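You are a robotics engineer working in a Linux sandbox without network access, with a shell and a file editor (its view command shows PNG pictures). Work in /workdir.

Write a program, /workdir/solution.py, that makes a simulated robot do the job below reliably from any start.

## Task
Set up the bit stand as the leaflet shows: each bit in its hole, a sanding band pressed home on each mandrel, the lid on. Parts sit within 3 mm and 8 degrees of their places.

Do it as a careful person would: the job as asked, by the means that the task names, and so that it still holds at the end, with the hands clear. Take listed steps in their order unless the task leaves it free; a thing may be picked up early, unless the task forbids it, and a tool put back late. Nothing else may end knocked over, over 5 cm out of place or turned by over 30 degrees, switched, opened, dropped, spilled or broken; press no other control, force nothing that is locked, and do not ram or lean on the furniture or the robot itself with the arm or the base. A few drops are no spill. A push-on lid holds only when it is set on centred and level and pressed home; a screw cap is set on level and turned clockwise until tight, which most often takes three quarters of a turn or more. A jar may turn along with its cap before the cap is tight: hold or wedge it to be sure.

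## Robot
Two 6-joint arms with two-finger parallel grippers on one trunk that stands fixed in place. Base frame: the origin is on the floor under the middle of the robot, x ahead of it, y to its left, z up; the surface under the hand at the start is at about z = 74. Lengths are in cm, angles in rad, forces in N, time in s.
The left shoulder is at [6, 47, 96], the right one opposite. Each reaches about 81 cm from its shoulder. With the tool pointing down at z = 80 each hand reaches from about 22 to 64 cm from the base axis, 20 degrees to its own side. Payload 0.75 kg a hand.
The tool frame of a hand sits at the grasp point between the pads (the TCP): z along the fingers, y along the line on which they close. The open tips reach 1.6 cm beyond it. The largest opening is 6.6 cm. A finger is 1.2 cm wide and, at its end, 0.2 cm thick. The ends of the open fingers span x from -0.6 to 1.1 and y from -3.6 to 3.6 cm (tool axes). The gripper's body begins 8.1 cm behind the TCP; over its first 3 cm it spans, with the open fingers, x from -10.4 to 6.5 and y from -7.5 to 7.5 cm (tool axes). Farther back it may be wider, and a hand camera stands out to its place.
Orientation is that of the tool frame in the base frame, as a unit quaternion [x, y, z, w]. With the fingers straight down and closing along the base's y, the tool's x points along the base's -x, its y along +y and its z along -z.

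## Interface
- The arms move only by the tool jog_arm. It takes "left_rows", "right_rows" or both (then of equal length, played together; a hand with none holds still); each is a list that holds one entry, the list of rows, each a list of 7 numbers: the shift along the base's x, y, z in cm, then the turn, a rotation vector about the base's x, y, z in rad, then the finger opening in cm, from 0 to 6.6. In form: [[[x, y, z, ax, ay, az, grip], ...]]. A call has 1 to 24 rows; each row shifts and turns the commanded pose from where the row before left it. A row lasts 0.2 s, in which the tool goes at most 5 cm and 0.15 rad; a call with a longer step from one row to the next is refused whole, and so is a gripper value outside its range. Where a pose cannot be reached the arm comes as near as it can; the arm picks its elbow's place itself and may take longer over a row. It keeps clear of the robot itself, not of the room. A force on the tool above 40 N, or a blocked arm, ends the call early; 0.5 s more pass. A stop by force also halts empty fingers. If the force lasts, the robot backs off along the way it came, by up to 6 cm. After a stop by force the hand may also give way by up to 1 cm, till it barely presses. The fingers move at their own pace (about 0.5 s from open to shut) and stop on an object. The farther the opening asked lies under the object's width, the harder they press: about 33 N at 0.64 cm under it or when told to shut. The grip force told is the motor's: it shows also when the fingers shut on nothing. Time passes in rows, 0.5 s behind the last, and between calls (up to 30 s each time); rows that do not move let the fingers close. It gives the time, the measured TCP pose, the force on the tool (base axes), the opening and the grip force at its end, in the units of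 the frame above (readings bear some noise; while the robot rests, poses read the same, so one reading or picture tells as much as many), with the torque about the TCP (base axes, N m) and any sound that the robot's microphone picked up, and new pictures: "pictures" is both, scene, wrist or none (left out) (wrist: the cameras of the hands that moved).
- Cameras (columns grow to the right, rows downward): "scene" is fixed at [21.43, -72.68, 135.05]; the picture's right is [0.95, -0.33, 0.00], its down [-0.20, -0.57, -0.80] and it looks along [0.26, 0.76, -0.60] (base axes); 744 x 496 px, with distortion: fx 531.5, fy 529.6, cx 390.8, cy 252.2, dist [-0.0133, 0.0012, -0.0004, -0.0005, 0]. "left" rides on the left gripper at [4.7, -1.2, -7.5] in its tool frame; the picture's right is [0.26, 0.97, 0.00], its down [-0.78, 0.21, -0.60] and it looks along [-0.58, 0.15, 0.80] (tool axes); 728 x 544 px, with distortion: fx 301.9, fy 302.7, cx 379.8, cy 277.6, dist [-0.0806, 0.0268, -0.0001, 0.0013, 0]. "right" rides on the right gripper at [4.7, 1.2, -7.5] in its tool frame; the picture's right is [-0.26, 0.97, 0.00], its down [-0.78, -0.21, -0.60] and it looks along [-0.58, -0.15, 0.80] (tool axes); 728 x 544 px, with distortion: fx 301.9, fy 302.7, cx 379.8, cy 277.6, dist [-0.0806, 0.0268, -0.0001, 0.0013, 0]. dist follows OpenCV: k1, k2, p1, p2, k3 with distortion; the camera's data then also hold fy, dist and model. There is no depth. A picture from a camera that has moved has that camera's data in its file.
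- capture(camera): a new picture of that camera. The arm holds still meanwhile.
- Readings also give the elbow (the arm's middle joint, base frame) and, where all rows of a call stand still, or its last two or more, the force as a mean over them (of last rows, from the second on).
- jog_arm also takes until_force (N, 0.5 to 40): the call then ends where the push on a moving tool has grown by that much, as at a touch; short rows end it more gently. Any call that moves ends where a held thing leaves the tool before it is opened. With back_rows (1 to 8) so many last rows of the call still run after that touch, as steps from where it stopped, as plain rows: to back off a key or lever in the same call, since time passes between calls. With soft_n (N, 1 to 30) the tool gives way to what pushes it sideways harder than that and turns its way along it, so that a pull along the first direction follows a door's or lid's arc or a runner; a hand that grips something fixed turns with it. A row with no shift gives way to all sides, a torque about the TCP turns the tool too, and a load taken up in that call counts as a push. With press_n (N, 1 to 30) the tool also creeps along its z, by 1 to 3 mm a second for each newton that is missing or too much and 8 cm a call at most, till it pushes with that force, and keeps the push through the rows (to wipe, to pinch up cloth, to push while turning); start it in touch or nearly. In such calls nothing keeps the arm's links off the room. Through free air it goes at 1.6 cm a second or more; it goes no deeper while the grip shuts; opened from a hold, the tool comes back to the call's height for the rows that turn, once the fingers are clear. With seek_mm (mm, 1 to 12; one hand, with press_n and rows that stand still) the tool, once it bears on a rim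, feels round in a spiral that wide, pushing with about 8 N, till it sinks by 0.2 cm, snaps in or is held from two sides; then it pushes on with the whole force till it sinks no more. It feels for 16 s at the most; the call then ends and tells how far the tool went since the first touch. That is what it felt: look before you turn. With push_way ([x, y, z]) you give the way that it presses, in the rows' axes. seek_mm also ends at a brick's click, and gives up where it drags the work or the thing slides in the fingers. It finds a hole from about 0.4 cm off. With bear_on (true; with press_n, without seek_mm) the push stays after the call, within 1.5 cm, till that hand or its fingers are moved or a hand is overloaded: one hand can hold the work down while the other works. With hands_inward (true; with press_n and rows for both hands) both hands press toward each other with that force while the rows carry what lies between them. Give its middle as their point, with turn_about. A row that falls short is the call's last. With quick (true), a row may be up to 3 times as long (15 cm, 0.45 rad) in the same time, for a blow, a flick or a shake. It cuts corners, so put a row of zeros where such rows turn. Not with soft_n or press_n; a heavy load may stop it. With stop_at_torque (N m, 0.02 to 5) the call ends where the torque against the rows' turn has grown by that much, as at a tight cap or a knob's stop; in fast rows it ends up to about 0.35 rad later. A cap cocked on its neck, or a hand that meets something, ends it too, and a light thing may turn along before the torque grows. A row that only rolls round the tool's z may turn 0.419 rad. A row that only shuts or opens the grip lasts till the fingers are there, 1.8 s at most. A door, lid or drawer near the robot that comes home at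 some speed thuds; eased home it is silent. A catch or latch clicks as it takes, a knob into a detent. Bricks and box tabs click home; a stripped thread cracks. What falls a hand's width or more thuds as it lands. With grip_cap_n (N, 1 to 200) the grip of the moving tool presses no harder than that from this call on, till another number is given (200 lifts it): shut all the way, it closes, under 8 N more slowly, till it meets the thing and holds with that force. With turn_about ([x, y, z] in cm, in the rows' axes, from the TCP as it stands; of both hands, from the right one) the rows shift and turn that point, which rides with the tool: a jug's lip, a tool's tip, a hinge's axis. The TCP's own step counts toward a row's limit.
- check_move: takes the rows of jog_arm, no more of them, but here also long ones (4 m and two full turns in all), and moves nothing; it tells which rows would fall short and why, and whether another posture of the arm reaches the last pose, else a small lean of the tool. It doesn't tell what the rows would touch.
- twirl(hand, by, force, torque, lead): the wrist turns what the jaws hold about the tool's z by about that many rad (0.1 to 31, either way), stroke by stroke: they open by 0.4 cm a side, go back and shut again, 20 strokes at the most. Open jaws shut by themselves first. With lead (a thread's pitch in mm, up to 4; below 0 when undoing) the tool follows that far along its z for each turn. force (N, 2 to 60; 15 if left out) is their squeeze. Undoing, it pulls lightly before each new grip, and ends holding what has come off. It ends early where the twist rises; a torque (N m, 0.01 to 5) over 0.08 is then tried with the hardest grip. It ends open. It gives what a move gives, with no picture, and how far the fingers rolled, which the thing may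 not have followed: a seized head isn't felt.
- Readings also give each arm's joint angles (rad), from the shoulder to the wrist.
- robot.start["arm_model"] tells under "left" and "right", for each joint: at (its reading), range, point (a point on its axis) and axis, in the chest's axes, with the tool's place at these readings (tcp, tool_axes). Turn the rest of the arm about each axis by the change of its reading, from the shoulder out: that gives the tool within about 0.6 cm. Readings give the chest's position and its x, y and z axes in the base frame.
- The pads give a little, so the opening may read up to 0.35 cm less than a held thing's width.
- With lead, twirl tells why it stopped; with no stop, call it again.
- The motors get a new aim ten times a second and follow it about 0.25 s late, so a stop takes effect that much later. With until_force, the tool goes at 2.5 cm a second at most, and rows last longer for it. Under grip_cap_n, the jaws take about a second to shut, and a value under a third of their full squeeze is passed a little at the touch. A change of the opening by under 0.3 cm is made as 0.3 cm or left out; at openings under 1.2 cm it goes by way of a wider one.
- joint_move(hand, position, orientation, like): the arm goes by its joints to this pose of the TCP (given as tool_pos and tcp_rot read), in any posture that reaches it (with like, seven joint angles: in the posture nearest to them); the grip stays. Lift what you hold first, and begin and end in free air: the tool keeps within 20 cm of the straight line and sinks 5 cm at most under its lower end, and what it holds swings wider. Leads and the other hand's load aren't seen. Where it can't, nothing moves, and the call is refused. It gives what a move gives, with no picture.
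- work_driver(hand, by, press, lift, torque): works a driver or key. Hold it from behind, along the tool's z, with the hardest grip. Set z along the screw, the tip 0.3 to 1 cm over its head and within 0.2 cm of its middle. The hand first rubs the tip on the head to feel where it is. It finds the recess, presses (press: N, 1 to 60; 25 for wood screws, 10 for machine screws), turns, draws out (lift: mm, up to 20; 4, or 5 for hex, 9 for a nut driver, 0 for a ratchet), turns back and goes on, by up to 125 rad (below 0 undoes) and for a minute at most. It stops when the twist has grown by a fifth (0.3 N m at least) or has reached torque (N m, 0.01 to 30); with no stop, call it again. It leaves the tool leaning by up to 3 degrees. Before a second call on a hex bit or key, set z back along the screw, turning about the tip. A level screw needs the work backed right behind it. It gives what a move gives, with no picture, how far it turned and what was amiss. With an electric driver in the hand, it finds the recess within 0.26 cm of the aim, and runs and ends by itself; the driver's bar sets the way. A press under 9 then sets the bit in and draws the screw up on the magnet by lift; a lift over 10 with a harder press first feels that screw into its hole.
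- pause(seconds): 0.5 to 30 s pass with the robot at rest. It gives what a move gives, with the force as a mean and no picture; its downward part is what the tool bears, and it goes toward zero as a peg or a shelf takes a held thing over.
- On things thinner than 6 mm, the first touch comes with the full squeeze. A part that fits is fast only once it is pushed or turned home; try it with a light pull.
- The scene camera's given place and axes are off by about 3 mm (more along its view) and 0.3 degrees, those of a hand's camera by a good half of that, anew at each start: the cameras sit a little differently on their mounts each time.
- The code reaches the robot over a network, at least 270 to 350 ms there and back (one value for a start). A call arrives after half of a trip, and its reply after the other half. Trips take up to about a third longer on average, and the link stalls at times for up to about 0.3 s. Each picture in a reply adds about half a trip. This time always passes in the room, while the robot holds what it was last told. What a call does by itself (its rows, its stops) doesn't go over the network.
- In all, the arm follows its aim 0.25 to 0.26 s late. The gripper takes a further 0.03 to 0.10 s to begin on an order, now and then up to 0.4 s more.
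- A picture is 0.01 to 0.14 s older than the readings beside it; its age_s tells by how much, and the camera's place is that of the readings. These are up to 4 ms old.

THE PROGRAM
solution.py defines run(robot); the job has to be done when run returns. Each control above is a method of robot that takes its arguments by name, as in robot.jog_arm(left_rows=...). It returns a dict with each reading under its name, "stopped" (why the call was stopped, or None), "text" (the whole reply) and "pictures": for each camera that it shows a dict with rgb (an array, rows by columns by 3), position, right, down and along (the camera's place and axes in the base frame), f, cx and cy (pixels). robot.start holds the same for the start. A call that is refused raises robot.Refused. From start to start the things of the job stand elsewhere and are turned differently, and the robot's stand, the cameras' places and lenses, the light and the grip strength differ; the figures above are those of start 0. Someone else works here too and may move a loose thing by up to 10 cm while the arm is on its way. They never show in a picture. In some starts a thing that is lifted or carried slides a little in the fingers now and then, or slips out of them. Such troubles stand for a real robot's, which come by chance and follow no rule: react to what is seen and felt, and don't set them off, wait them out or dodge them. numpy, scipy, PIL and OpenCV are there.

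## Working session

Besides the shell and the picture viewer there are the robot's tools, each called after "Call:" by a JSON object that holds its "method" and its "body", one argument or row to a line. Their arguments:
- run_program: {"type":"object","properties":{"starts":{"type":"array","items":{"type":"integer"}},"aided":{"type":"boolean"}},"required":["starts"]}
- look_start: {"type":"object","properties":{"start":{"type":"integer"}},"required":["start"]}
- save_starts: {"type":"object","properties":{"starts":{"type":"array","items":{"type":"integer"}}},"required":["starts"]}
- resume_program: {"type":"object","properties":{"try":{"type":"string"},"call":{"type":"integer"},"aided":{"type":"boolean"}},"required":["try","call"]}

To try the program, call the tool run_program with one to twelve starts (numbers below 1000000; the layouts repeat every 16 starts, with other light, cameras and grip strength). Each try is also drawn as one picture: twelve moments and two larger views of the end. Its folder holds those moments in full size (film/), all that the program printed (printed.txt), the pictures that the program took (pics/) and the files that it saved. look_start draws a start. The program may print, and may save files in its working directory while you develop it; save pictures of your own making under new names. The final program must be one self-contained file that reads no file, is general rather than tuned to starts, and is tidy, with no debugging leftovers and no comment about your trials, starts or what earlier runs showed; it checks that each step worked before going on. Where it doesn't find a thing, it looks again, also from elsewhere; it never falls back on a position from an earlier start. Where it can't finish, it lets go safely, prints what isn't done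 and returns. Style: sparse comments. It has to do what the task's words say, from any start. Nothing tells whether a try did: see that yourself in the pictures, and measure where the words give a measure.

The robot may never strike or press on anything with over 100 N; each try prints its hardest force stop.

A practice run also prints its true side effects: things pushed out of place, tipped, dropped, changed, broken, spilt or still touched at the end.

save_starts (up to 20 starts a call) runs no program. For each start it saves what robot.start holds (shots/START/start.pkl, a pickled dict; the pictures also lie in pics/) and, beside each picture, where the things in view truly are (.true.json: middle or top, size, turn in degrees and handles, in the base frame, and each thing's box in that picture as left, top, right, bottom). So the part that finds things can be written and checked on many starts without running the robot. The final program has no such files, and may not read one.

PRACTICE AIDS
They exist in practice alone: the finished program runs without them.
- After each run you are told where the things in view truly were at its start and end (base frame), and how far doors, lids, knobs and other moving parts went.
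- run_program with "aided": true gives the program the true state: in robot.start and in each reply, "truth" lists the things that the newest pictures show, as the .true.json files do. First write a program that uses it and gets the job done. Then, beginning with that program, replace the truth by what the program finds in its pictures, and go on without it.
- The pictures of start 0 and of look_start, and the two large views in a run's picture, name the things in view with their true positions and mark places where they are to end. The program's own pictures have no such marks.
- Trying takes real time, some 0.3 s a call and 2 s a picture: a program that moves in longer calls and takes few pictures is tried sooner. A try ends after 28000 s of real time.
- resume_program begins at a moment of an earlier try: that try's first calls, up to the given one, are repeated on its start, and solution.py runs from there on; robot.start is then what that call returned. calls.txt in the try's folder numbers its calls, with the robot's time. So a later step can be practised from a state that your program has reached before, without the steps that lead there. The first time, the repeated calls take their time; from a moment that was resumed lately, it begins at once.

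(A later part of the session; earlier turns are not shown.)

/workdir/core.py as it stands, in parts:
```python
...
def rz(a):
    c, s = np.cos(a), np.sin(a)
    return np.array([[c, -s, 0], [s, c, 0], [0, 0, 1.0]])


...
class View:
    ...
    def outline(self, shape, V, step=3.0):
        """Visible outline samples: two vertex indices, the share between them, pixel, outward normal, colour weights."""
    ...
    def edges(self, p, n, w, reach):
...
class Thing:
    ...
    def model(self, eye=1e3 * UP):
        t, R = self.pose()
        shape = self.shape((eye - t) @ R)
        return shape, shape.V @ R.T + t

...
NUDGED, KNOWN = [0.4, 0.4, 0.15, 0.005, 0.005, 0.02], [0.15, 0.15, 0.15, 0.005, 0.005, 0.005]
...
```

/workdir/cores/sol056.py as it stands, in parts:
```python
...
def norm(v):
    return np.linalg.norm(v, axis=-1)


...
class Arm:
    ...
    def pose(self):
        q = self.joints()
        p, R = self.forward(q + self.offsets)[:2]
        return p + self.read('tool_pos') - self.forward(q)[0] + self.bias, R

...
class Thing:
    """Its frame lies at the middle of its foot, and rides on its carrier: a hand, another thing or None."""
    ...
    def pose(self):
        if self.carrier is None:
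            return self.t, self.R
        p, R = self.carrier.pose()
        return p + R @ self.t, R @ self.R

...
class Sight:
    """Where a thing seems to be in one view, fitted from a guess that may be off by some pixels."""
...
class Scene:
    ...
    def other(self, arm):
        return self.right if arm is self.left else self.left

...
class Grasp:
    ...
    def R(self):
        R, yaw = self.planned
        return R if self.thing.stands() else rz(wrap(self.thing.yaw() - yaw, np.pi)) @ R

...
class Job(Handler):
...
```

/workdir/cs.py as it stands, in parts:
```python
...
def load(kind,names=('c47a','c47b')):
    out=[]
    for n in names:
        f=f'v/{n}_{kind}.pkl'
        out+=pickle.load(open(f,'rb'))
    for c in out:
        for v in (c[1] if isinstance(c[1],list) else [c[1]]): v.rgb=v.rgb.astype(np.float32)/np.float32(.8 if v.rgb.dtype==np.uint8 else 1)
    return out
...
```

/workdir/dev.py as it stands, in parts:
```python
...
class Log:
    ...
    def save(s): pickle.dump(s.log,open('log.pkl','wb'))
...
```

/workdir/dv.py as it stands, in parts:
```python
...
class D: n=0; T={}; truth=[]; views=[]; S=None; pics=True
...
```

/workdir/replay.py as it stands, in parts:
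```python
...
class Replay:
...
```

View /workdir/v/a.png

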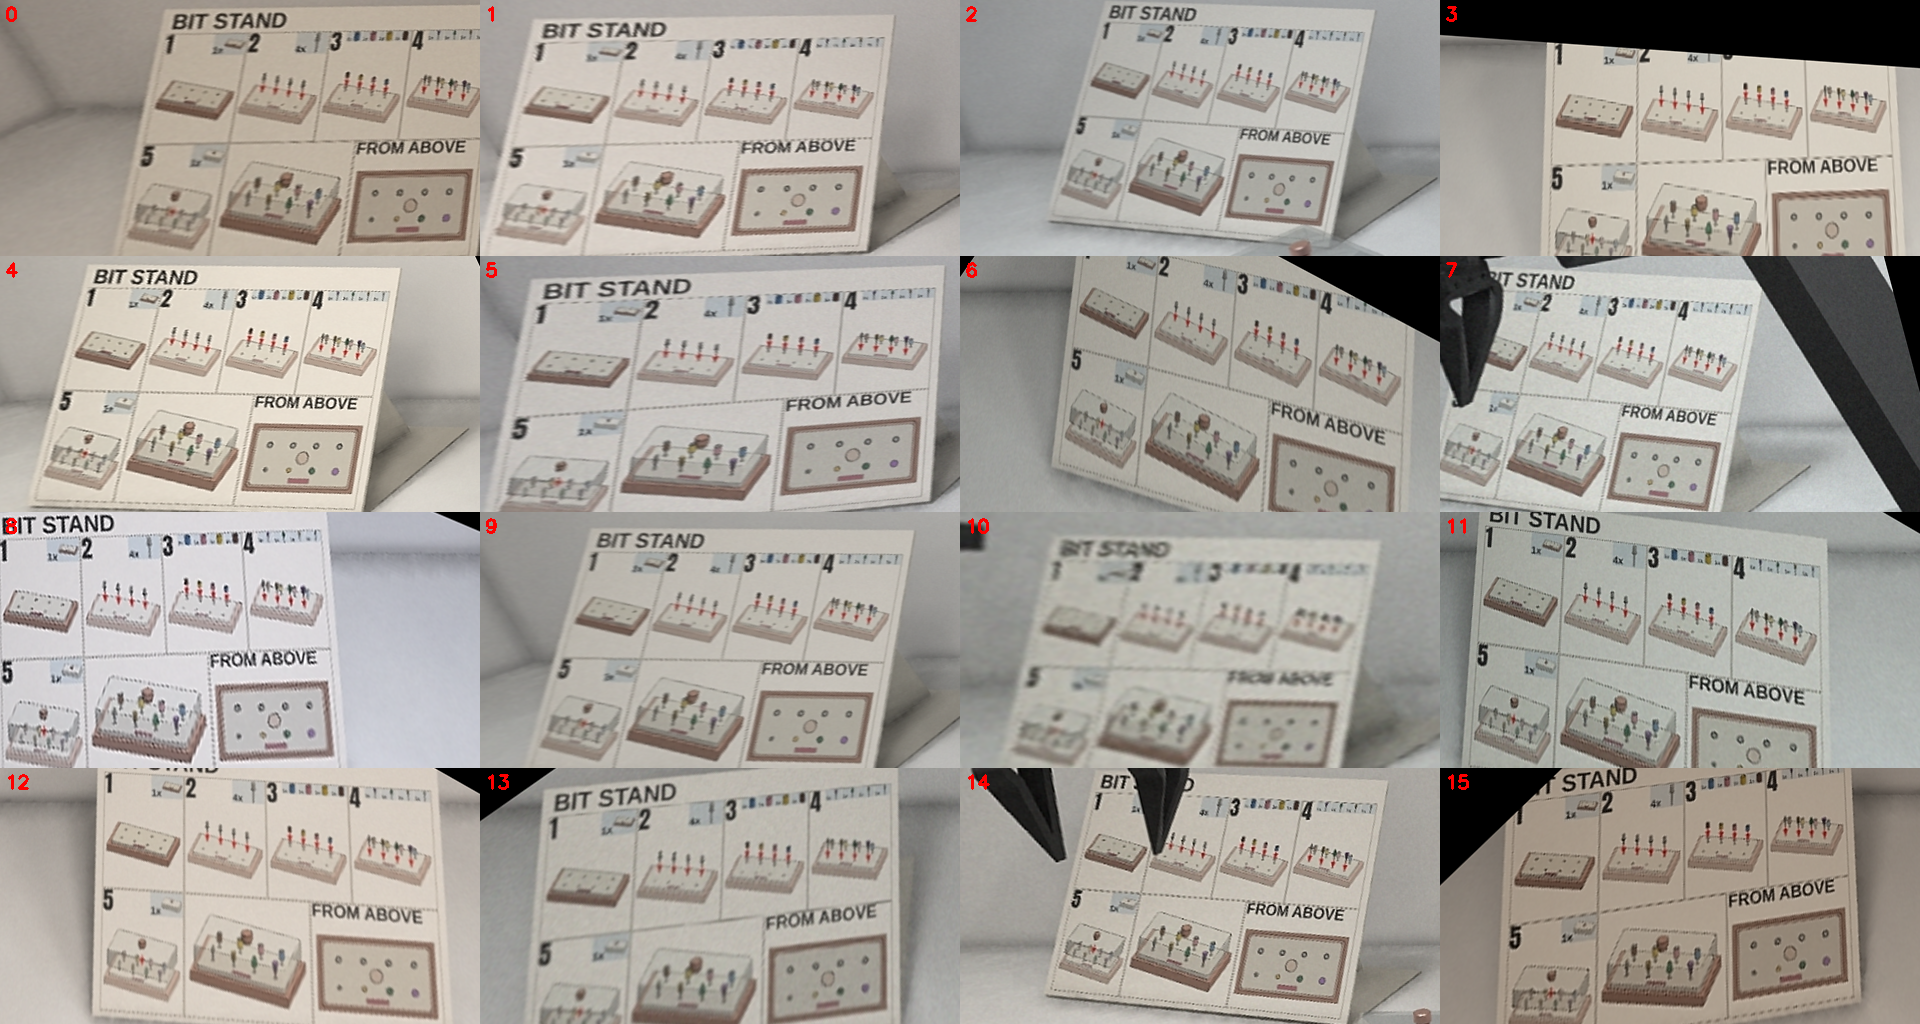

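View /workdir/v/b.png

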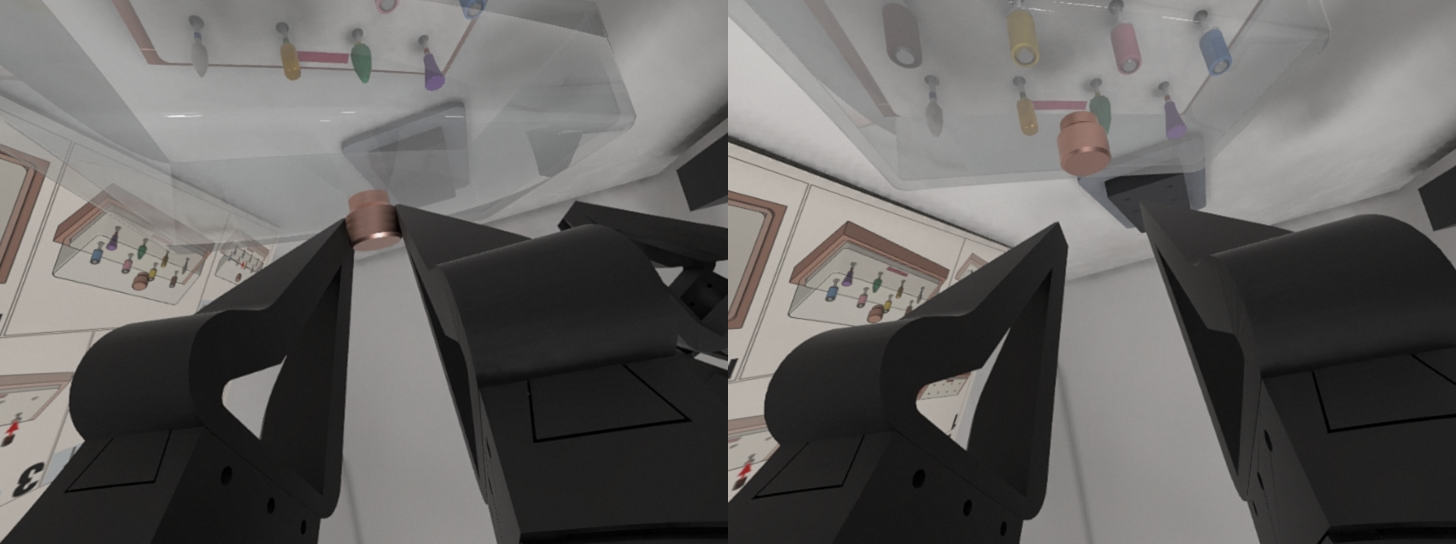

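```bash
cd /workdir && ls runs/056_start65/pics/*.png | sed 's/.*\///; s/.png//' | sort -n | head -120 | tr '\n' ' '; echo; cat runs/056_start65/pics/999_left.json; cat replay.py | head -80; cat wrapper.py; cat exp20.py
```

```text
000_left 000_right 000_scene 004_left 008_right 014_right 020_right 024_right 031_left 037_left 043_left 049_left 053_left 057_left 061_left 068_right 072_right 076_right 080_right 084_right 086_right 089_left 091_left 094_left 096_left 098_left 101_left 103_left 105_right 109_left 120_left 129_left 139_left 143_left 149_left 149_right 163_right 166_right 171_left 171_right 184_right 186_right 192_left 192_right 206_right 208_right 227_left 230_left 233_left 247_left 251_left 264_left 278_left 291_left 305_left 305_right 307_left 307_right 327_left 327_right 345_left 345_right 384_left 384_right 425_left 425_right 463_left 463_right 507_left 507_right 548_left 548_right 588_left 588_right 604_left 604_right 643_left 643_right 657_right 659_right 664_left 664_right 683_left 683_right 707_left 707_right 719_right 721_right 726_left 726_right 732_left 732_right 748_left 748_right 765_left 765_right 768_left 780_left 786_left 796_left 800_left 803_left 803_right 812_left 812_right 822_left 822_right 836_left 836_right 838_left 850_left 856_left 865_left 869_left 872_left 872_right 878_left 878_right 895_left 895_right 
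{"position": [35.43, 10.75, 87.25], "right": [0.6158, 0.7877, -0.0159], "down": [0.4617, -0.3444, 0.8174], "along": [0.6384, -0.5108, -0.5758], "f": 301.9, "cx": 379.8, "cy": 277.6, "fy": 302.7, "dist": [-0.0806, 0.0268, -0.0001, 0.0013, 0], "model": "radial", "age_s": 0.103}import sys,os,pickle,importlib,traceback,glob
sys.path.append('/workdir')
from dev import Log
class End(Exception): pass
class Replay:
    Refused=type('Refused',(Exception,),{})
    def __init__(s,run):
        s.L=pickle.load(open(sorted(glob.glob(f'/workdir/runs/*{run}*'))[-1]+'/log.pkl','rb')); s.start=s.L[0][2]; s.k=0
    def __getattr__(s,n):
        def f(**kw):
            s.k+=1
            if s.k>=len(s.L): raise End('log ends')
            if set(kw)!=set(s.L[s.k][1]): raise End(f'diverged at {s.k}: {set(kw)} vs {set(s.L[s.k][1])}')
            return s.L[s.k][2]
        return f
def replay(run,fn):
    r=Log(Replay(run)); os.makedirs('/workdir/runs/zz_replay',exist_ok=True); os.chdir('/workdir/runs/zz_replay')
    for f in glob.glob('*'): os.remove(f)
    try: fn(r)
    except End as e: print(e)
    finally: os.chdir('/workdir')
if __name__=='__main__': replay(sys.argv[1],importlib.import_module(sys.argv[2]).run)
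import sys, os, traceback, importlib; sys.path.append('/workdir')
from dev import Log
def run(robot):
    import pick
    exp=importlib.import_module(pick.exp(int(os.getcwd().split('start')[-1])))
    robot=Log(robot); out=sys.stdout; sys.stdout=open('out.txt','w',buffering=1)
    try: exp.run(robot)
    except Exception: traceback.print_exc(file=sys.stdout)
    finally: robot.save(); sys.stdout.close(); sys.stdout=out
from dv import *
def run(robot):
    t0=time.time(); _do=Job.do
    def do(S,step):
        D.S=S; print('=====',step[0],'call',len(robot.log),'t %.0f'%S.link.reply['time_s'],'real %.0f cpu %.0f rss %d'%(time.time()-t0,time.process_time(),__import__('resource').getrusage(0).ru_maxrss//1024))
        if not any(a.held for a in S.arms): checkpoint(S,name='s%02d.pkl'%PLAN.index(step))
        return _do(S,step)
    Job.do=do
    try: core.run(robot)
    finally:
        Job.do=_do
        print('   scores',' '.join('%s%d:%.2f'%(k[:2],s,c) for k,s,c,n in D.scores if c<0.5))
```

```bash
cd /workdir && cat > u24.py <<'EOF'
import sys, glob, os
import numpy as np, cv2
run=sys.argv[1]; names=sys.argv[2:]
tiles=[]
for n in names:
    im=cv2.imread(f'runs/{run}/pics/{n}.png')[:400]
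    cv2.putText(im,n,(5,20),0,0.6,(0,0,255),2)
    tiles.append(im)
while len(tiles)%2: tiles.append(np.zeros_like(tiles[0]))
cv2.imwrite('v/a.png',np.vstack([np.hstack(tiles[k:k+2]) for k in range(0,len(tiles),2)]))
EOF
python u24.py 056_start65 149_left 149_right 163_right 171_right 192_left 192_right
```

```text
(no output)
```

View /workdir/v/a.png

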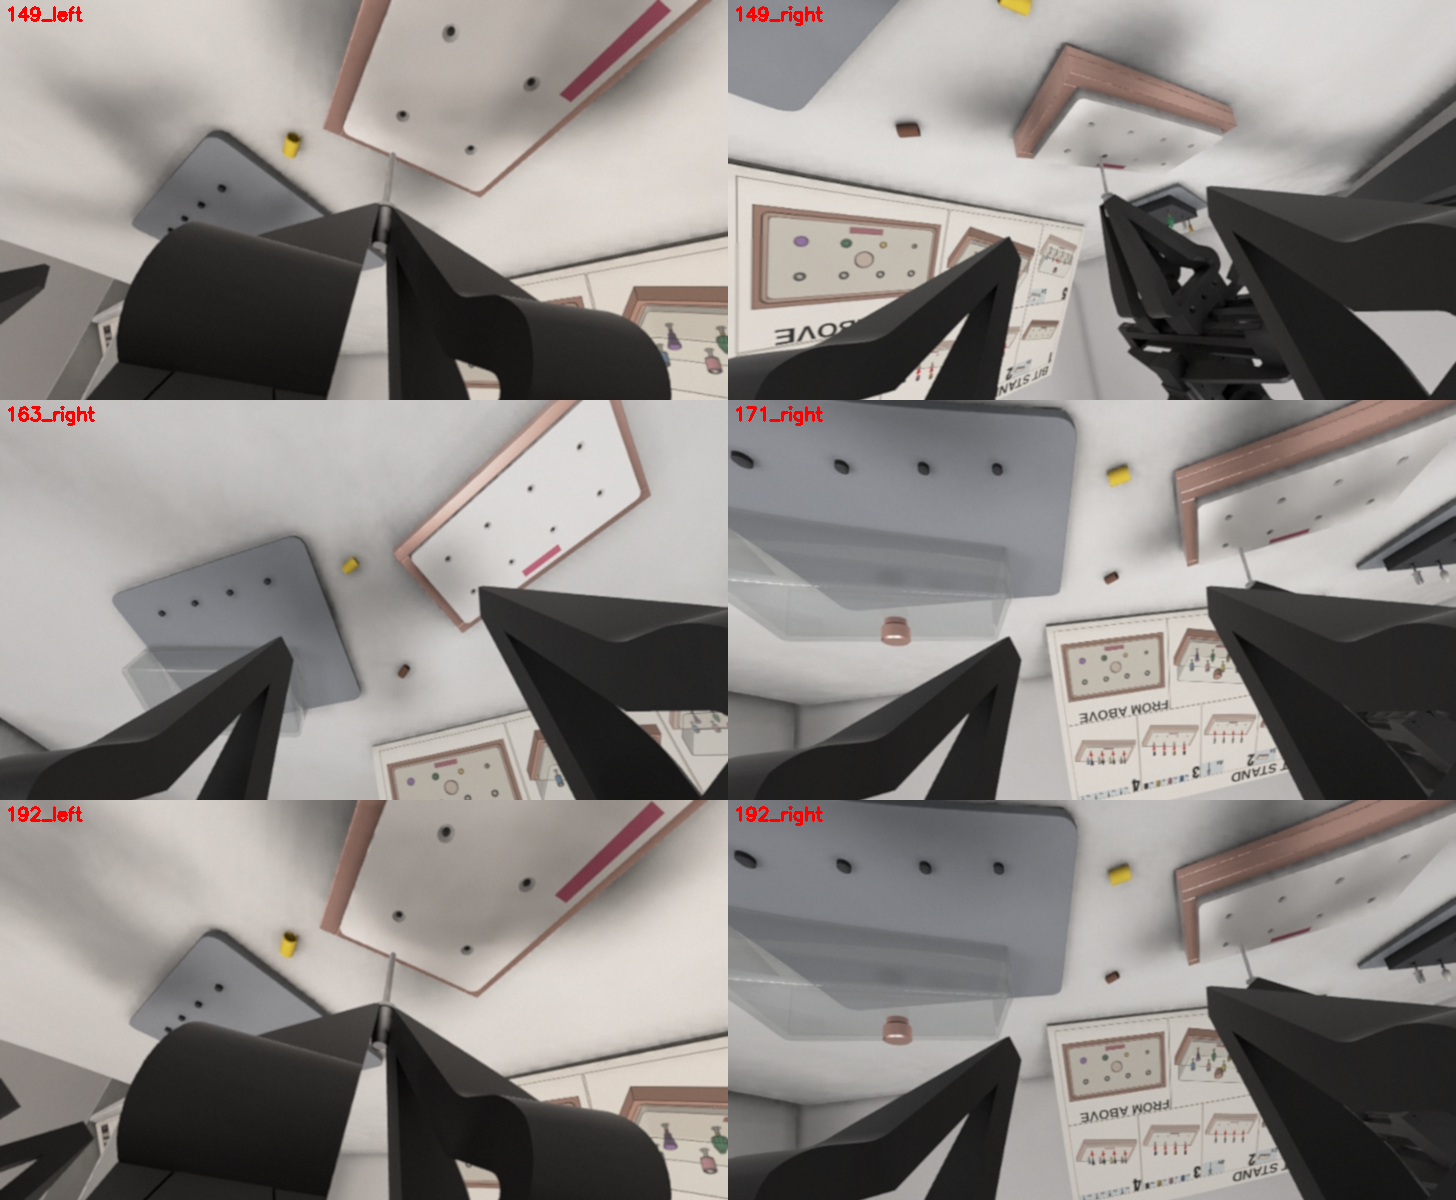

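```bash
cd /workdir && cat u19.py; echo ------; cat u21.py; echo ------; cat dv.py | head -120; grep -n "Trying\|=====" runs/055_start49/out.txt | head -12
```

```text
import sys,pickle,copy,io,contextlib,os
from replay import *
import dv
from dv import *
D.pics=False
run=sys.argv[1]; rec=[]
_reg=Scene.register
def reg(S,view,thing,search=0,learn=False):
    if thing.kind=='board' and search and S.surveyed:
        v=copy.copy(view); v.arm=None; v.rgb=v.rgb.astype('float16'); vars(v).pop('tints',None)
        th=Thing(thing.kind,*thing.pose(),None)
        rec.append((len(S.link.robot.log)-1,v,th,search,[(t.kind,t.hole) for t in S.things if t.on('board') and t.sunk],S.wanted and S.wanted.hole))
    return _reg(S,view,thing,search,learn)
Scene.register=reg
with contextlib.redirect_stdout(io.StringIO()):
    r=Log(Replay(run)); os.makedirs('/workdir/runs/zz_'+run,exist_ok=True); os.chdir('/workdir/runs/zz_'+run)
    try: core.run(r)
    except End as e: print(e,file=sys.stderr)
os.system('rm -r /workdir/runs/zz_'+run)
pickle.dump(rec,open(f'/workdir/v/boards_{run}.pkl','wb')); print(run,len(rec))
------
import sys; sys.path.insert(0,'/workdir/old')
import pickle,copy,io,contextlib,os
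from replay import *
import dv, core_new
from dv import *
D.pics=False
run=sys.argv[1]; rec=[]
_si=Sight.__init__
def si(s,view,thing,search,sigma):
    _si(s,view,thing,search,sigma)
    if search and thing.kind!='board':
        n=core_new.Sight(view,thing,search,sigma); P=np.array([[5,1.7,2.6],[-5,-1.7,2.6]])
        d=norm((P@n.R.T+n.t)-(P@s.R.T+s.t)).max()*10; rec.append(d)
        if d>1: print(run,thing.kind,search,sigma[0],'%.2f %.2f'%(s.score,n.score),'n',int(s.count),'d %.1f'%d,'from guess %.1f %.1f'%tuple(norm(x.t-thing.at(0))*10 for x in (s,n)),'tilt %.0f %.0f'%tuple(norm(x.R[:2,2])*1e3 for x in (s,n)),file=sys.stderr)
Sight.__init__=si
with contextlib.redirect_stdout(io.StringIO()):
    r=Log(Replay(run)); os.makedirs('/workdir/runs/zz_'+run,exist_ok=True); os.chdir('/workdir/runs/zz_'+run)
    try: core.run(r)
    except End as e: print(e,file=sys.stderr)
os.system('rm -r /workdir/runs/zz_'+run)
print(run,len(rec),np.percentile(rec,[50,90,99]))
------
"""dev helpers: tracing of core"""
import core, dbg, cv2, numpy as np, time, pickle
from core import *
np.set_printoptions(precision=2,suppress=True,linewidth=200)
class D: n=0; T={}; truth=[]; views=[]; S=None; pics=True
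def save(im,name):
    D.n+=1
    if D.pics: cv2.imwrite(f'd{D.n:03d}_{name}.jpg',im,[cv2.IMWRITE_JPEG_QUALITY,90])
def wrapm(cls,name,after):
    f=getattr(cls,name)
    def g(*a,**k):
        r=f(*a,**k); after(r,*a,**k); return r
    setattr(cls,name,g)
def upd(r,link,**k):
    t=link.reply.get('truth')
    if t and k.get('pictures'):
        D.truth=t
        for x in t: D.T[x['name']]=x
wrapm(Link,'jog',upd)
def near(p,r=3): return [(t['name'],t['centre'],t['tilt'],t['yaw']) for t in D.truth if np.linalg.norm(np.array(t['centre'][:2])-p[:2])<r and t['size'][0]<2]
def shade(view):
    v=copy.copy(view); v.rgb=view.rgb*np.where(view.hidden[...,None]>0,[.8,.8,1.15],1); return v
def refined(r,thing,views,*a,**k):
    arm=thing.carrier if isinstance(thing.carrier,Arm) else None
    if arm and not k.get('final') or k.get('reaches')==[1.5]: return
    print('   refine',thing,'%.2f'%r,'axis',thing.axis(),'t',thing.t, ('R',thing.R[:,2],'w',arm.width(),'true',[x[1:3] for x in near(thing.at(LENGTH[thing.kind]/2),.8) if x[1][2]>thing.at(0)[2]+.3]) if arm else '','#%d'%(D.n+1))
    box=int(np.clip(LENGTH.get(thing.kind,4)*20,40,80)) if thing.kind!='lid' else 280
    save(np.hstack([dbg.draw(shade(v),[thing.model(v.o)],box,200/box,rot=True) for v in views]),str(thing).replace(' ','_'))
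wrapm(Thing,'refine',refined)
def mkmh(_mh):
    def mh(arm,views):
        r=_mh(arm,views); refined(r,arm.held,views,final=True); return r
    return staticmethod(mh)
for _n in ('measure_hold','measure_bit','measure_band'):
    if hasattr(Handler,_n): setattr(Handler,_n,mkmh(getattr(Handler,_n)))
def offs(r,th,view,sigma):
    if not th.sunk: return
    p=copy.copy(th); p.put(th.at(0)+r[0],th.pose()[1],None); print('   offset',th,r[0]*10,'%.2f'%r[1],'#%d'%(D.n+1))
    save(dbg.draw(shade(view),[p.model(view.o)],80,2.5,rot=True),'offset')
if hasattr(Thing,'offset'):
    wrapm(Thing,'offset',offs)
    _ce=Arm.centre
    def ce(arm,local,goal):
        n=len(arm.link.robot.log); a=(arm.point(local)-goal)@arm.pose()[1]*10; _ce(arm,local,goal); print('   centre',a,(arm.point(local)-goal)@arm.pose()[1]*10,len(arm.link.robot.log)-n)
    Arm.centre=ce
    wrapm(Arm,'rock',lambda r,arm,l:print('  ROCK',arm.width()))
def keep(v,th):
    v=copy.copy(v); v.arm=None; pickle.dump((v,Thing(th.kind,*th.pose(),None,th.colour)),open(f'case{D.n+1}.pkl','wb'))
def reg(r,S,view,thing,*a,**k):
    if not r: print(' NOT registered',view.arm.side,thing,'#%d'%(D.n+1)); keep(S.clear_of(view,thing),thing); save(dbg.draw(shade(view),[thing.model(view.o)],None,1,rot=True),'unreg')
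    elif D.verbose: print('   reg',view.arm.side,thing,'bias',view.arm.bias*10)
D.verbose=False
_al=Scene.align
def al(view,thing,sigma):
    b=view.arm.bias; r=_al(view,thing,sigma); print('   align',thing,'%.2f'%r,(view.arm.bias-b)*10,'#%d'%(D.n+1))
    save(dbg.draw(shade(view),[thing.model(view.o)],50,4,rot=True),'align'); return r
Scene.align=staticmethod(al)
wrapm(Scene,'register',reg)
wrapm(Arm,'set_grip',lambda r,arm,o,**k:print('   grip',o,k,r,arm.read('grasp_force')))
def stopd(r,link,**k):
    if r: print('   STOP',r)
    if 'heard' in link.reply['text'] or 'sound' in link.reply['text']: print('   SOUND',[l for l in link.reply['text'].split('\n') if 'heard' in l or 'sound' in l])
wrapm(Link,'jog',stopd)
def pressed(r,link,**k):
    if 'until_force' in k: print('   until',r,link.reply['right_tool_pos'],link.reply['right_contact_force'])
    if 'press_n' in k:
        arm=D.S.left if 'left_rows' in k else D.S.right; q=link.reply
        print('   press',k['press_n'],arm.held and (arm.held.at(0)-D.S.base.at(0))[2].round(2),arm.point(TIP),arm.read('contact_force'),q.get(arm.side+'_mean force'),q.get('heard'),q['stopped'],'w',arm.width(),arm.read('grasp_force'))
wrapm(Link,'jog',pressed)
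def chosen(g,S,thing,*a): print('   chose',thing,g.arm.side,'staged' if g.staged else 'direct','tilt %.2f'%np.arccos(-g.R()[2,2]),'open',g.opening,'at',thing.at(0),'call',len(S.link.robot.log))
wrapm(Planner,'choose',chosen)

_sink=Arm.sink
def sink(arm,local,goal,*a,**k):
    n=len(arm.link.robot.log); r=_sink(arm,local,goal,*a,**k)
    print('   sink',r,(arm.point(local)-goal)*10,'push %.1f'%arm.push(),'calls',len(arm.link.robot.log)-n); return r
Arm.sink=sink

def resume(robot,run,name='state'):
    S,*rest=pickle.load(open(f'/workdir/runs/{run}/{name}.pkl','rb')); S.link.robot=robot; S.link.reply=robot.start; D.S=S; S.__class__=Job; S.link.snapped=False; S.fast=getattr(S,'fast',set()); S.dice=np.random.default_rng(0); S.unrest=0.0; S.checked=getattr(S,'checked',set(S.done.values()))
    for s in S.calibration.sights: s.moved=getattr(s,'moved',False)
    for t in S.things: t.hole=getattr(t,'hole',None) or (t.sunk and min(BACK_ROW+FRONT_ROW+SLOTS,key=lambda h:norm(t.t[:2]-h)))
    for t in S.things: t.keyed=getattr(t,'keyed',t.kind!='band')
    for a in S.arms:
        if not hasattr(a,'slack'): a.slack=np.zeros(6)
    return (S,*rest)
def checkpoint(S,*rest,name='state.pkl',base=0):
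    robot=S.link.robot; S.link.robot=None; pickle.dump((S,*rest,base+len(robot.log)-1),open(name,'wb')); S.link.robot=robot
def tr(name):
    t=[x for x in D.truth if name in x['name']]
    return [(x['centre'],x['tilt'],x['yaw']) for x in t]

_lift=Arm.lift
def lift(arm,h,*a,**k):
    p=arm.point(TIP); r=_lift(arm,h,*a,**k); print('   lift %.1f'%h,(arm.point(TIP)-p)*10); return r
Arm.lift=lift
_press=Arm.press
def press(arm,local,force):
    n=len(arm.link.robot.log); r=_press(arm,local,force); L=arm.link.robot.log[n:]
    print('   pressed',arm.link.snapped,arm.side,'tilt %.2f'%np.arccos(-arm.pose()[1][2,2]),'over' if arm.pose()[1][2,0]>0 else 'under','free',arm.free,[round(l[2][arm.side+'_contact_force'][2]-arm.free) for l in L],'lat',L[max(len(L)-2,0)][2][arm.side+'_contact_force'][:2]); return r
Arm.press=press
def lidm(r,S,arm,*a):
    lid=arm.held; T=[x for x in D.truth if 'lid' in x['name']]; B=[x for x in D.truth if 'base' in x['name']]
    print('   lid %.2f'%r,'rel',(lid.at(2.9)-S.base.at(1.3)),'turn',rotvec(S.squaring(lid))*1e3,'true',T and B and (np.array(T[0]['centre'])-B[0]['centre'],T[0]['tilt'],T[0]['yaw']-B[0]['yaw']))
wrapm(Handler,'measure_lid',lidm)
_r=Thing.refine
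def r2(th,views,*a,**k):
    r=_r(th,views,*a,**k)
    if th.kind=='lid': save(np.hstack([dbg.draw(v,[th.model(v.o)],None,1,gamma=1,rot=True) for v in views]),'lid')
    return r
Thing.refine=r2
_si=Sight.__init__
D.scores=[]
def si(s,view,thing,search,sigma):
    _si(s,view,thing,search,sigma); D.scores.append((thing.kind,search,round(s.score,2),int(s.count)))
Sight.__init__=si
def shown(r,S,thing,view):
    print('   shown',thing,r,view.arm.side,'#%d'%D.n)
wrapm(Job,'shown',shown)
def spotted(b,S,view,kind):
9:===== mandrel call 80 t 282 real 102 cpu 8 rss 175
22:Trying again: the base is not where it was.
24:===== mandrel call 135 t 381 real 148 cpu 11 rss 175
26:Trying again: the base is not where it was.
28:===== mandrel call 154 t 425 real 172 cpu 13 rss 175
40:===== mandrel call 193 t 480 real 198 cpu 14 rss 177
71:===== mandrel call 308 t 619 real 261 cpu 17 rss 179
103:===== mandrel call 459 t 793 real 338 cpu 19 rss 182
135:===== brown call 584 t 940 real 405 cpu 21 rss 188
191:===== yellow call 787 t 1218 real 525 cpu 26 rss 198
248:===== pink call 1003 t 1512 real 667 cpu 31 rss 203
283:===== blue call 1108 t 1675 real 744 cpu 34 rss 205
```

```bash
cd /workdir && sed -n 9,40p runs/055_start49/out.txt; tail -2 runs/055_start49/out.txt; for s in runs/055_start*; do echo $s $(ls $s/case*.pkl 2>/dev/null | wc -l) $(grep -c "NOT reg" $s/out.txt) "$(tail -1 $s/out.txt | cut -c1-250)"; done; ls runs/055_start49/*unreg*
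```

```text
===== mandrel call 80 t 282 real 102 cpu 8 rss 175
   chose mandrel left direct tilt 0.52 open 2.0 at [47.95 29.89 75.  ] call 80
   offset mandrel [ 0.33 -0.61 -0.2 ] 0.90 #9
   sink True [ 3.4   0.09 -0.15] push 0.2 calls 10
   offset mandrel [ 0.37 -0.82 -0.28] 0.84 #10
   sink True [ 0.36 -0.34  0.15] push 0.0 calls 7
   offset mandrel [ 0.14 -0.71 -0.2 ] 0.89 #11
   centre [-0.64 -0.06  0.74] [-0.64 -0.06  0.74] 0
   grip 0 {'grip_cap_n': 12} 0.49 14.1
   grip 0 {'grip_cap_n': 12} 0.49 14.0
   grip 0 {'grip_cap_n': 200} 0.46 33.1
   lift 0.8 [-0.17  0.22  6.78]
 NOT registered right base #12
Trying again: the base is not where it was.
   lift 4.0 [-2.18 -0.58 39.22]
===== mandrel call 135 t 381 real 148 cpu 11 rss 175
 NOT registered right base #13
Trying again: the base is not where it was.
   lift 4.0 [-2.05 -0.53 38.2 ]
===== mandrel call 154 t 425 real 172 cpu 13 rss 175
   refine mandrel 0.79 axis [0.02 0.   1.  ] t [ 1.98 -0.03  4.34] ('R', array([-0.49,  0.01, -0.87]), 'w', 0.46, 'true', [([46.8, -2.0, 80.6], 0)]) #14
   sink True [-0.7   0.78 -1.39] push 0.3 calls 6
   refine mandrel 0.88 axis [0. 0. 1.] t [ 2.02 -0.01  4.44] ('R', array([-0.48, -0.  , -0.88]), 'w', 0.46, 'true', [([46.7, -1.9, 79.6], 0)]) #15
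   sink True [0.1  0.24 0.3 ] push -1.5 calls 6
   sink True [ 0.08  0.31 -0.32] push 0.4 calls 8
   refine mandrel 0.83 axis [0.   0.01 1.  ] t [ 2.06 -0.04  4.48] ('R', array([-0.48,  0.01, -0.88]), 'w', 0.46, 'true', [([46.7, -1.8, 78.0], 1)]) #16
   sink True [-1.08  1.27 -0.58] push -0.3 calls 3
   grip 1.6 {} 1.55 0.2
   lift 2.0 [ 0.86 -2.32 17.71]
   refine mandrel 0.90 axis [-0.02  0.04  1.  ] t [-5.12  1.7   1.  ]  #17
   shown mandrel True right #17
===== mandrel call 193 t 480 real 198 cpu 14 rss 177
The bit stand is set up.
   scores ba12:0.45 ba12:0.46
runs/055_start48 4 4    scores bo0:0.40 ba0:0.48 ba0:0.45 ba12:0.47 ba0:0.42 ba12:0.42
runs/055_start49 2 2    scores ba12:0.45 ba12:0.46
runs/055_start50 12 12    scores tr24:0.44 tr24:0.44 ba12:0.43 ba12:0.48 ba0:0.47 ba12:0.48 ba12:0.38 ba12:0.41 ba12:0.44 ba12:0.49 tr24:0.49 ba0:0.49 ba12:0.44 ba12:0.47 ba0:0.37 ba12:0.38 ba12:0.45 ba12:0.44 ba0:0.38 ba12:0.40 ba0:0.49
runs/055_start51 3 3    scores ba12:0.33 ba0:0.21 ba12:0.24
runs/055_start52 5 5    scores ba12:0.38 ba12:0.34 ba12:0.46 ba12:0.49 ba0:0.33 ba12:0.33 ba0:0.49
runs/055_start53 4 4    scores ba0:0.48 ba12:0.47 ba12:0.31 ba12:0.28 ba0:0.16 ba12:0.23 bo0:0.41 bo0:0.38
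runs/055_start54 0 0    scores bo0:0.42 bo0:0.31
runs/055_start55 0 0    scores ba24:0.43 ba24:0.40 ba24:0.44 ba24:0.45 tr24:0.47
runs/055_start56 0 0    scores tr24:0.48 ba0:0.49
runs/055_start57 3 3    scores bo0:0.47 ba12:0.36 ba12:0.42 ba12:0.42
runs/055_start58 0 0    scores 
runs/055_start59 1 1    scores bo0:0.43 ba12:0.34 ba12:0.48 ba0:0.47 ba0:0.46
runs/055_start49/d012_unreg.jpg
runs/055_start49/d013_unreg.jpg
```

```bash
cd /workdir && nproc && free -g | head -2 && cat > u25.py <<'EOF'
import sys,pickle,copy,io,contextlib,os
from replay import *
import dv
from dv import *
D.pics=False
run=sys.argv[1]; rec=[]; stat=[]
_si=Sight.__init__
rng=np.random.default_rng(1)
def si(s,view,thing,search,sigma):
    _si(s,view,thing,search,sigma)
    if thing.kind=='base' and D.S is not None and D.S.surveyed and sigma[0]<0.9:
        arm=view.arm; role='own' if arm.held else 'watch' if D.S.other(arm).held else 'free'
        P=np.array([[5,1.7,2.6],[-5,-1.7,2.6]]); t,R=thing.pose()
        d=norm((P@s.R.T+s.t)-(P@R.T+t)).max()
        stat.append((role,search,s.score,s.count,d))
        if s.score<0.58 or rng.random()<0.06:
            v=copy.copy(view); v.arm=None; v.rgb=v.rgb.astype('float16'); vars(v).pop('tints',None)
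            rec.append((len(D.S.link.robot.log)-1,role,v,Thing('base',t,R,None),search,sigma,s.score,s.count,d))
Sight.__init__=si
_do=Job.do
def do(S,step): D.S=S; return _do(S,step)
Job.do=do
with contextlib.redirect_stdout(io.StringIO()):
    r=Log(Replay(run)); os.makedirs('/workdir/runs/zz_'+run,exist_ok=True); os.chdir('/workdir/runs/zz_'+run)
    try: core.run(r)
    except End as e: print(e,file=sys.stderr)
os.system('rm -r /workdir/runs/zz_'+run)
pickle.dump((stat,rec),open(f'/workdir/v/bases_{run}.pkl','wb')); print(run,len(stat),len(rec))
EOF
export OMP_NUM_THREADS=1 OPENBLAS_NUM_THREADS=1; time (for s in 48 49 50 51 52 53 54 55 56 57 58 59; do echo 055_start$s; done | xargs -P 3 -n 1 python u25.py)
```

```text
2
               total        used        free      shared  buff/cache   available
Mem:               3           0           3           0           0           3
055_start48 143 15
055_start49 143 10
055_start51 123 10
055_start52 139 14
055_start50 156 32
055_start54 134 10
055_start53 142 15
055_start55 138 15
055_start58 123 6
055_start57 156 15
055_start56 163 11
055_start59 146 16
real	5m52.014s
user	11m13.970s
sys	0m12.803s
```

```bash
cd /workdir && cat > u26.py <<'EOF'
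import pickle,glob,numpy as np
from core import *
st=[];rec=[]
for f in sorted(glob.glob('v/bases_055*.pkl')):
    a,b=pickle.load(open(f,'rb')); st+=a; rec+=[(f[-6:-4],r[0],r[1],r[4],r[6],r[7],r[8]) for r in b]
for role in ('own','watch','free'):
    s=np.array([x[2:] for x in st if x[0]==role]); print(role,len(s),'score pct',np.percentile(s[:,0],[0,1,5,25,50]).round(2),'d pct',np.percentile(s[:,2],[50,90,99,100]).round(2))
for r in rec:
    if r[4]<0.55 and r[2]!='own': print(r[:4],'%.2f n %d d %.2f'%r[4:])
print()
for r in rec:
    if r[4]<0.47 and r[2]=='own': print(r[:4],'%.2f n %d d %.2f'%r[4:])
EOF
python u26.py
```

```text
own 582 score pct [0.49 0.61 0.73 0.88 0.94] d pct [0.07 0.13 0.2  0.25]
watch 616 score pct [0.43 0.49 0.58 0.65 0.72] d pct [0.08 0.18 0.29 0.39]
free 508 score pct [0.16 0.31 0.45 0.66 0.76] d pct [0.08 0.19 0.43 1.88]
('48', 2062, 'watch', 12) 0.53 n 134 d 0.07
('48', 2119, 'watch', 0) 0.48 n 119 d 0.11
('48', 2162, 'free', 0) 0.45 n 115 d 0.03
('48', 2162, 'free', 12) 0.47 n 117 d 0.04
('48', 2162, 'free', 0) 0.42 n 169 d 0.04
('48', 2162, 'free', 12) 0.42 n 170 d 0.04
('49', 119, 'watch', 12) 0.45 n 131 d 0.22
('49', 138, 'watch', 12) 0.46 n 133 d 0.14
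('49', 2258, 'free', 0) 0.52 n 110 d 0.04
('50', 633, 'watch', 12) 0.43 n 106 d 0.27
('50', 658, 'watch', 12) 0.48 n 116 d 0.24
('50', 668, 'watch', 0) 0.47 n 118 d 0.19
('50', 702, 'free', 12) 0.48 n 107 d 0.20
('50', 710, 'free', 12) 0.38 n 112 d 0.17
('50', 917, 'free', 12) 0.41 n 117 d 0.22
('50', 1063, 'watch', 12) 0.50 n 132 d 0.26
('50', 1073, 'watch', 0) 0.50 n 141 d 0.22
('50', 1105, 'free', 12) 0.44 n 95 d 0.17
('50', 1113, 'free', 12) 0.49 n 157 d 0.13
('50', 1374, 'watch', 12) 0.50 n 130 d 0.26
('50', 1383, 'watch', 0) 0.49 n 137 d 0.23
('50', 1403, 'watch', 0) 0.54 n 155 d 0.16
('50', 1437, 'free', 12) 0.44 n 93 d 0.19
('50', 1444, 'free', 12) 0.47 n 150 d 0.19
('50', 1467, 'free', 0) 0.37 n 68 d 0.15
('50', 1467, 'free', 12) 0.38 n 68 d 0.15
('50', 1467, 'free', 0) 0.51 n 145 d 0.19
('50', 1565, 'free', 12) 0.45 n 112 d 0.17
('50', 1572, 'free', 12) 0.55 n 189 d 0.40
('50', 1780, 'free', 12) 0.44 n 107 d 0.29
('50', 1789, 'free', 12) 0.54 n 184 d 0.07
('50', 1819, 'free', 0) 0.38 n 69 d 0.14
('50', 1819, 'free', 12) 0.40 n 73 d 0.33
('50', 2269, 'free', 12) 0.52 n 127 d 0.22
('50', 2295, 'free', 0) 0.49 n 73 d 0.05
('51', 947, 'free', 12) 0.33 n 119 d 0.12
('51', 986, 'free', 0) 0.21 n 56 d 0.14
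('51', 986, 'free', 12) 0.24 n 64 d 0.36
('52', 690, 'free', 12) 0.38 n 114 d 0.45
('52', 952, 'free', 12) 0.52 n 146 d 0.13
('52', 957, 'free', 12) 0.34 n 103 d 0.14
('52', 1089, 'free', 12) 0.46 n 135 d 0.13
('52', 1094, 'free', 12) 0.49 n 165 d 0.07
('52', 1122, 'free', 0) 0.33 n 63 d 0.10
('52', 1122, 'free', 12) 0.33 n 63 d 0.09
('53', 593, 'free', 0) 0.48 n 89 d 0.10
('53', 963, 'free', 12) 0.52 n 166 d 0.04
('53', 1152, 'free', 12) 0.47 n 187 d 0.07
('53', 1156, 'free', 12) 0.52 n 193 d 0.08
('53', 1985, 'free', 12) 0.31 n 80 d 0.12
('53', 1991, 'free', 12) 0.28 n 92 d 0.19
('53', 2018, 'free', 0) 0.16 n 18 d 0.13
('53', 2018, 'free', 12) 0.23 n 32 d 0.54
('54', 709, 'free', 0) 0.54 n 163 d 0.08
('54', 1150, 'watch', 12) 0.54 n 137 d 0.13
('54', 1545, 'free', 12) 0.53 n 148 d 0.09
('55', 137, 'watch', 12) 0.53 n 158 d 0.20
('55', 149, 'watch', 0) 0.55 n 163 d 0.10
('55', 161, 'watch', 0) 0.55 n 157 d 0.03
('55', 1006, 'free', 0) 0.50 n 132 d 0.14
('56', 1977, 'free', 12) 0.53 n 135 d 0.20
('56', 3146, 'free', 0) 0.49 n 253 d 0.06
('57', 911, 'free', 12) 0.36 n 82 d 0.14
('57', 917, 'free', 12) 0.42 n 120 d 0.10
('57', 1290, 'free', 12) 0.42 n 118 d 0.24
('57', 2900, 'watch', 12) 0.52 n 112 d 0.21
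('57', 2956, 'watch', 0) 0.51 n 103 d 0.11
('57', 2998, 'free', 0) 0.53 n 104 d 0.08
('59', 1421, 'free', 12) 0.34 n 90 d 0.09
('59', 1428, 'free', 12) 0.54 n 198 d 1.88
('59', 1448, 'free', 12) 0.48 n 144 d 0.17
('59', 1483, 'free', 0) 0.47 n 119 d 0.13
('59', 2246, 'watch', 12) 0.55 n 134 d 0.30
('59', 2303, 'watch', 0) 0.54 n 124 d 0.09
('59', 2345, 'free', 0) 0.46 n 110 d 0.07
('59', 2345, 'free', 12) 0.50 n 118 d 0.19
```

```bash
cd /workdir && cat > u27.py <<'EOF'
import pickle,glob,sys,numpy as np,dbg,cv2
from core import *
tiles=[]
for a in sys.argv[1:]:
    s,c=a.split('/')
    r=[r for r in pickle.load(open(f'v/bases_055_start{s}.pkl','rb'))[1] if r[0]==int(c)][-1]
    v=r[2]; v.rgb=v.rgb.astype('float32'); th=r[3]
    g=Sight(v,th,r[4],r[5]); th2=Thing('base',g.t,g.R)
    shape,V=th2.model(v.o); i,j,t,p,n,w=v.outline(shape,V); sh,c=v.edges(p,n,w,2)
    im=np.clip(v.rgb*np.where(v.hidden[...,None]>0,[.8,.8,1.15],1),0,255).astype('uint8')[...,::-1].copy()
    for q,k in zip(p,c*(np.abs(sh)<0.8)): cv2.circle(im,tuple(int(x) for x in q),1,(0,int(255*k),int(255*(1-k))),-1)
    cv2.putText(im,a+' %.2f'%g.score,(5,20),0,0.6,(0,0,255),2); tiles.append(im[:330])
while len(tiles)%2: tiles.append(np.zeros_like(tiles[0]))
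cv2.imwrite('v/a.png',np.vstack([np.hstack(tiles[k:k+2]) for k in range(0,len(tiles),2)]))
EOF
python u27.py 49/119 50/633 50/710 59/1428 51/947 52/957 53/1991 48/2119
```

```text
(no output)
```

View /workdir/v/a.png

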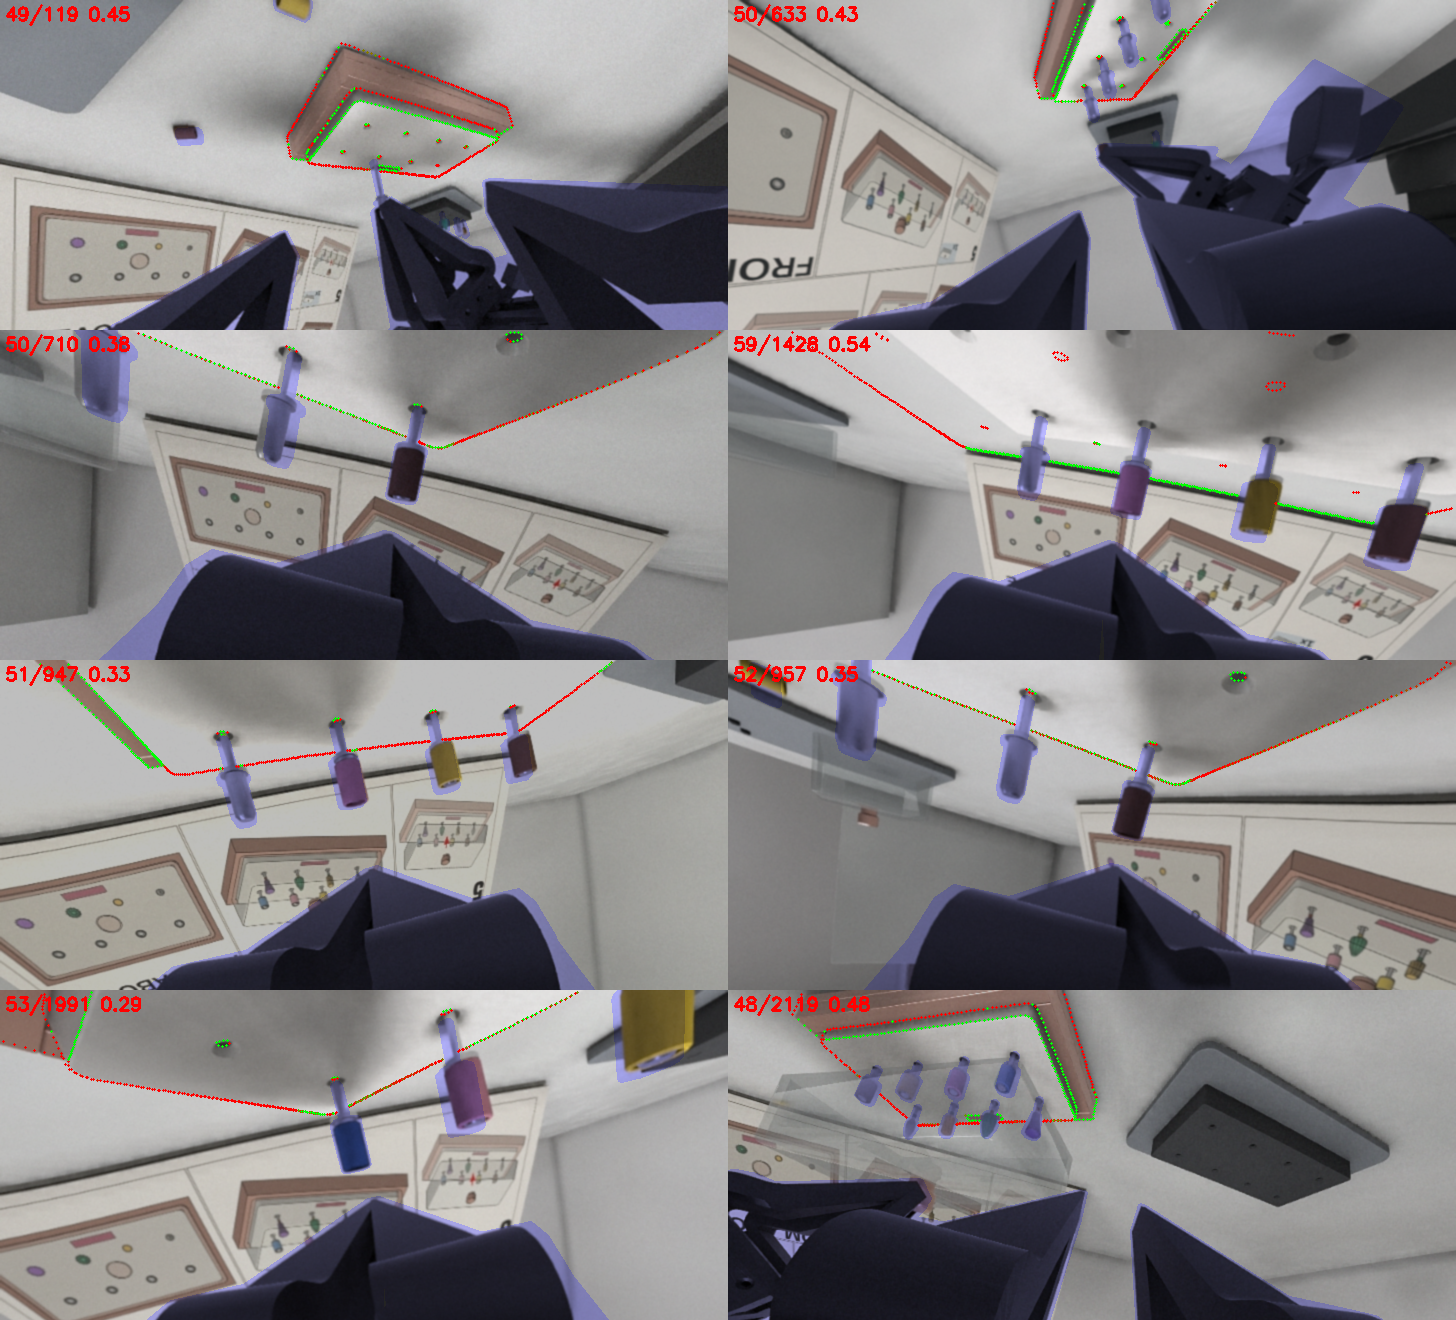

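```bash
cd /workdir && cat > u28.py <<'EOF'
import pickle,glob,sys,numpy as np
from core import *
rng=np.random.default_rng(int(sys.argv[1])); out=[]
P=np.array([[5,1.7,2.6],[-5,-1.7,2.6]])
for f in sorted(glob.glob('v/bases_055*.pkl'))[int(sys.argv[1])::2]:
    for r in pickle.load(open(f,'rb'))[1]:
        if r[1]=='free' and r[6]<0.58: continue
        v=r[2]; v.rgb=v.rgb.astype('float32'); t,R=r[3].pose()
        for k in range(10):
            m=rng.uniform(1,10); t2=t+m*rz(rng.uniform(0,7))[:,0]; R2=rz(rng.normal()*0.15*(k%2))@R
            g=Sight(v,Thing('base',t2,R2),12,NUDGED)
            out.append((r[1]=='watch',m,g.score,g.count,norm(P@g.R.T+g.t-P@R2.T-t2).max(),norm(P@g.R.T+g.t-P@R.T-t).max()))
        v.rgb=None
np.save(f'v/moved{sys.argv[1]}.npy',np.array(out))
EOF
export OMP_NUM_THREADS=1 OPENBLAS_NUM_THREADS=1; time (python u28.py 0 & python u28.py 1; wait)
python - <<'EOF'
import numpy as np
a=np.vstack([np.load(f'/workdir/v/moved{k}.npy') for k in (0,1)])
for w in (1,0):
    b=a[a[:,0]==w]; wrong=b[:,5]>0.6; n=b[:,3]>60
    print('watch' if w else 'other',len(b),'right fits',(~wrong).sum())
    for name,ok in (('old',b[:,2]>0.47),('.36+.2d',b[:,2]>0.36+0.2*b[:,4]),('.36+.15d',b[:,2]>np.minimum(0.36+0.15*b[:,4],0.65)),('.33+.25d',b[:,2]>np.minimum(0.33+0.25*b[:,4],0.65))):
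        print('  ',name,'false',(ok&n&wrong).sum(),'true',(ok&n&~wrong).sum())
EOF
```

```text
watch 640 right fits 81
   old false 18 true 77
   .36+.2d false 7 true 20
   .36+.15d false 10 true 41
   .33+.25d false 7 true 27
other 340 right fits 19
   old false 28 true 18
   .36+.2d false 9 true 9
   .36+.15d false 14 true 14
   .33+.25d false 11 true 10
real	2m32.131s
user	4m57.493s
sys	0m0.242s
```

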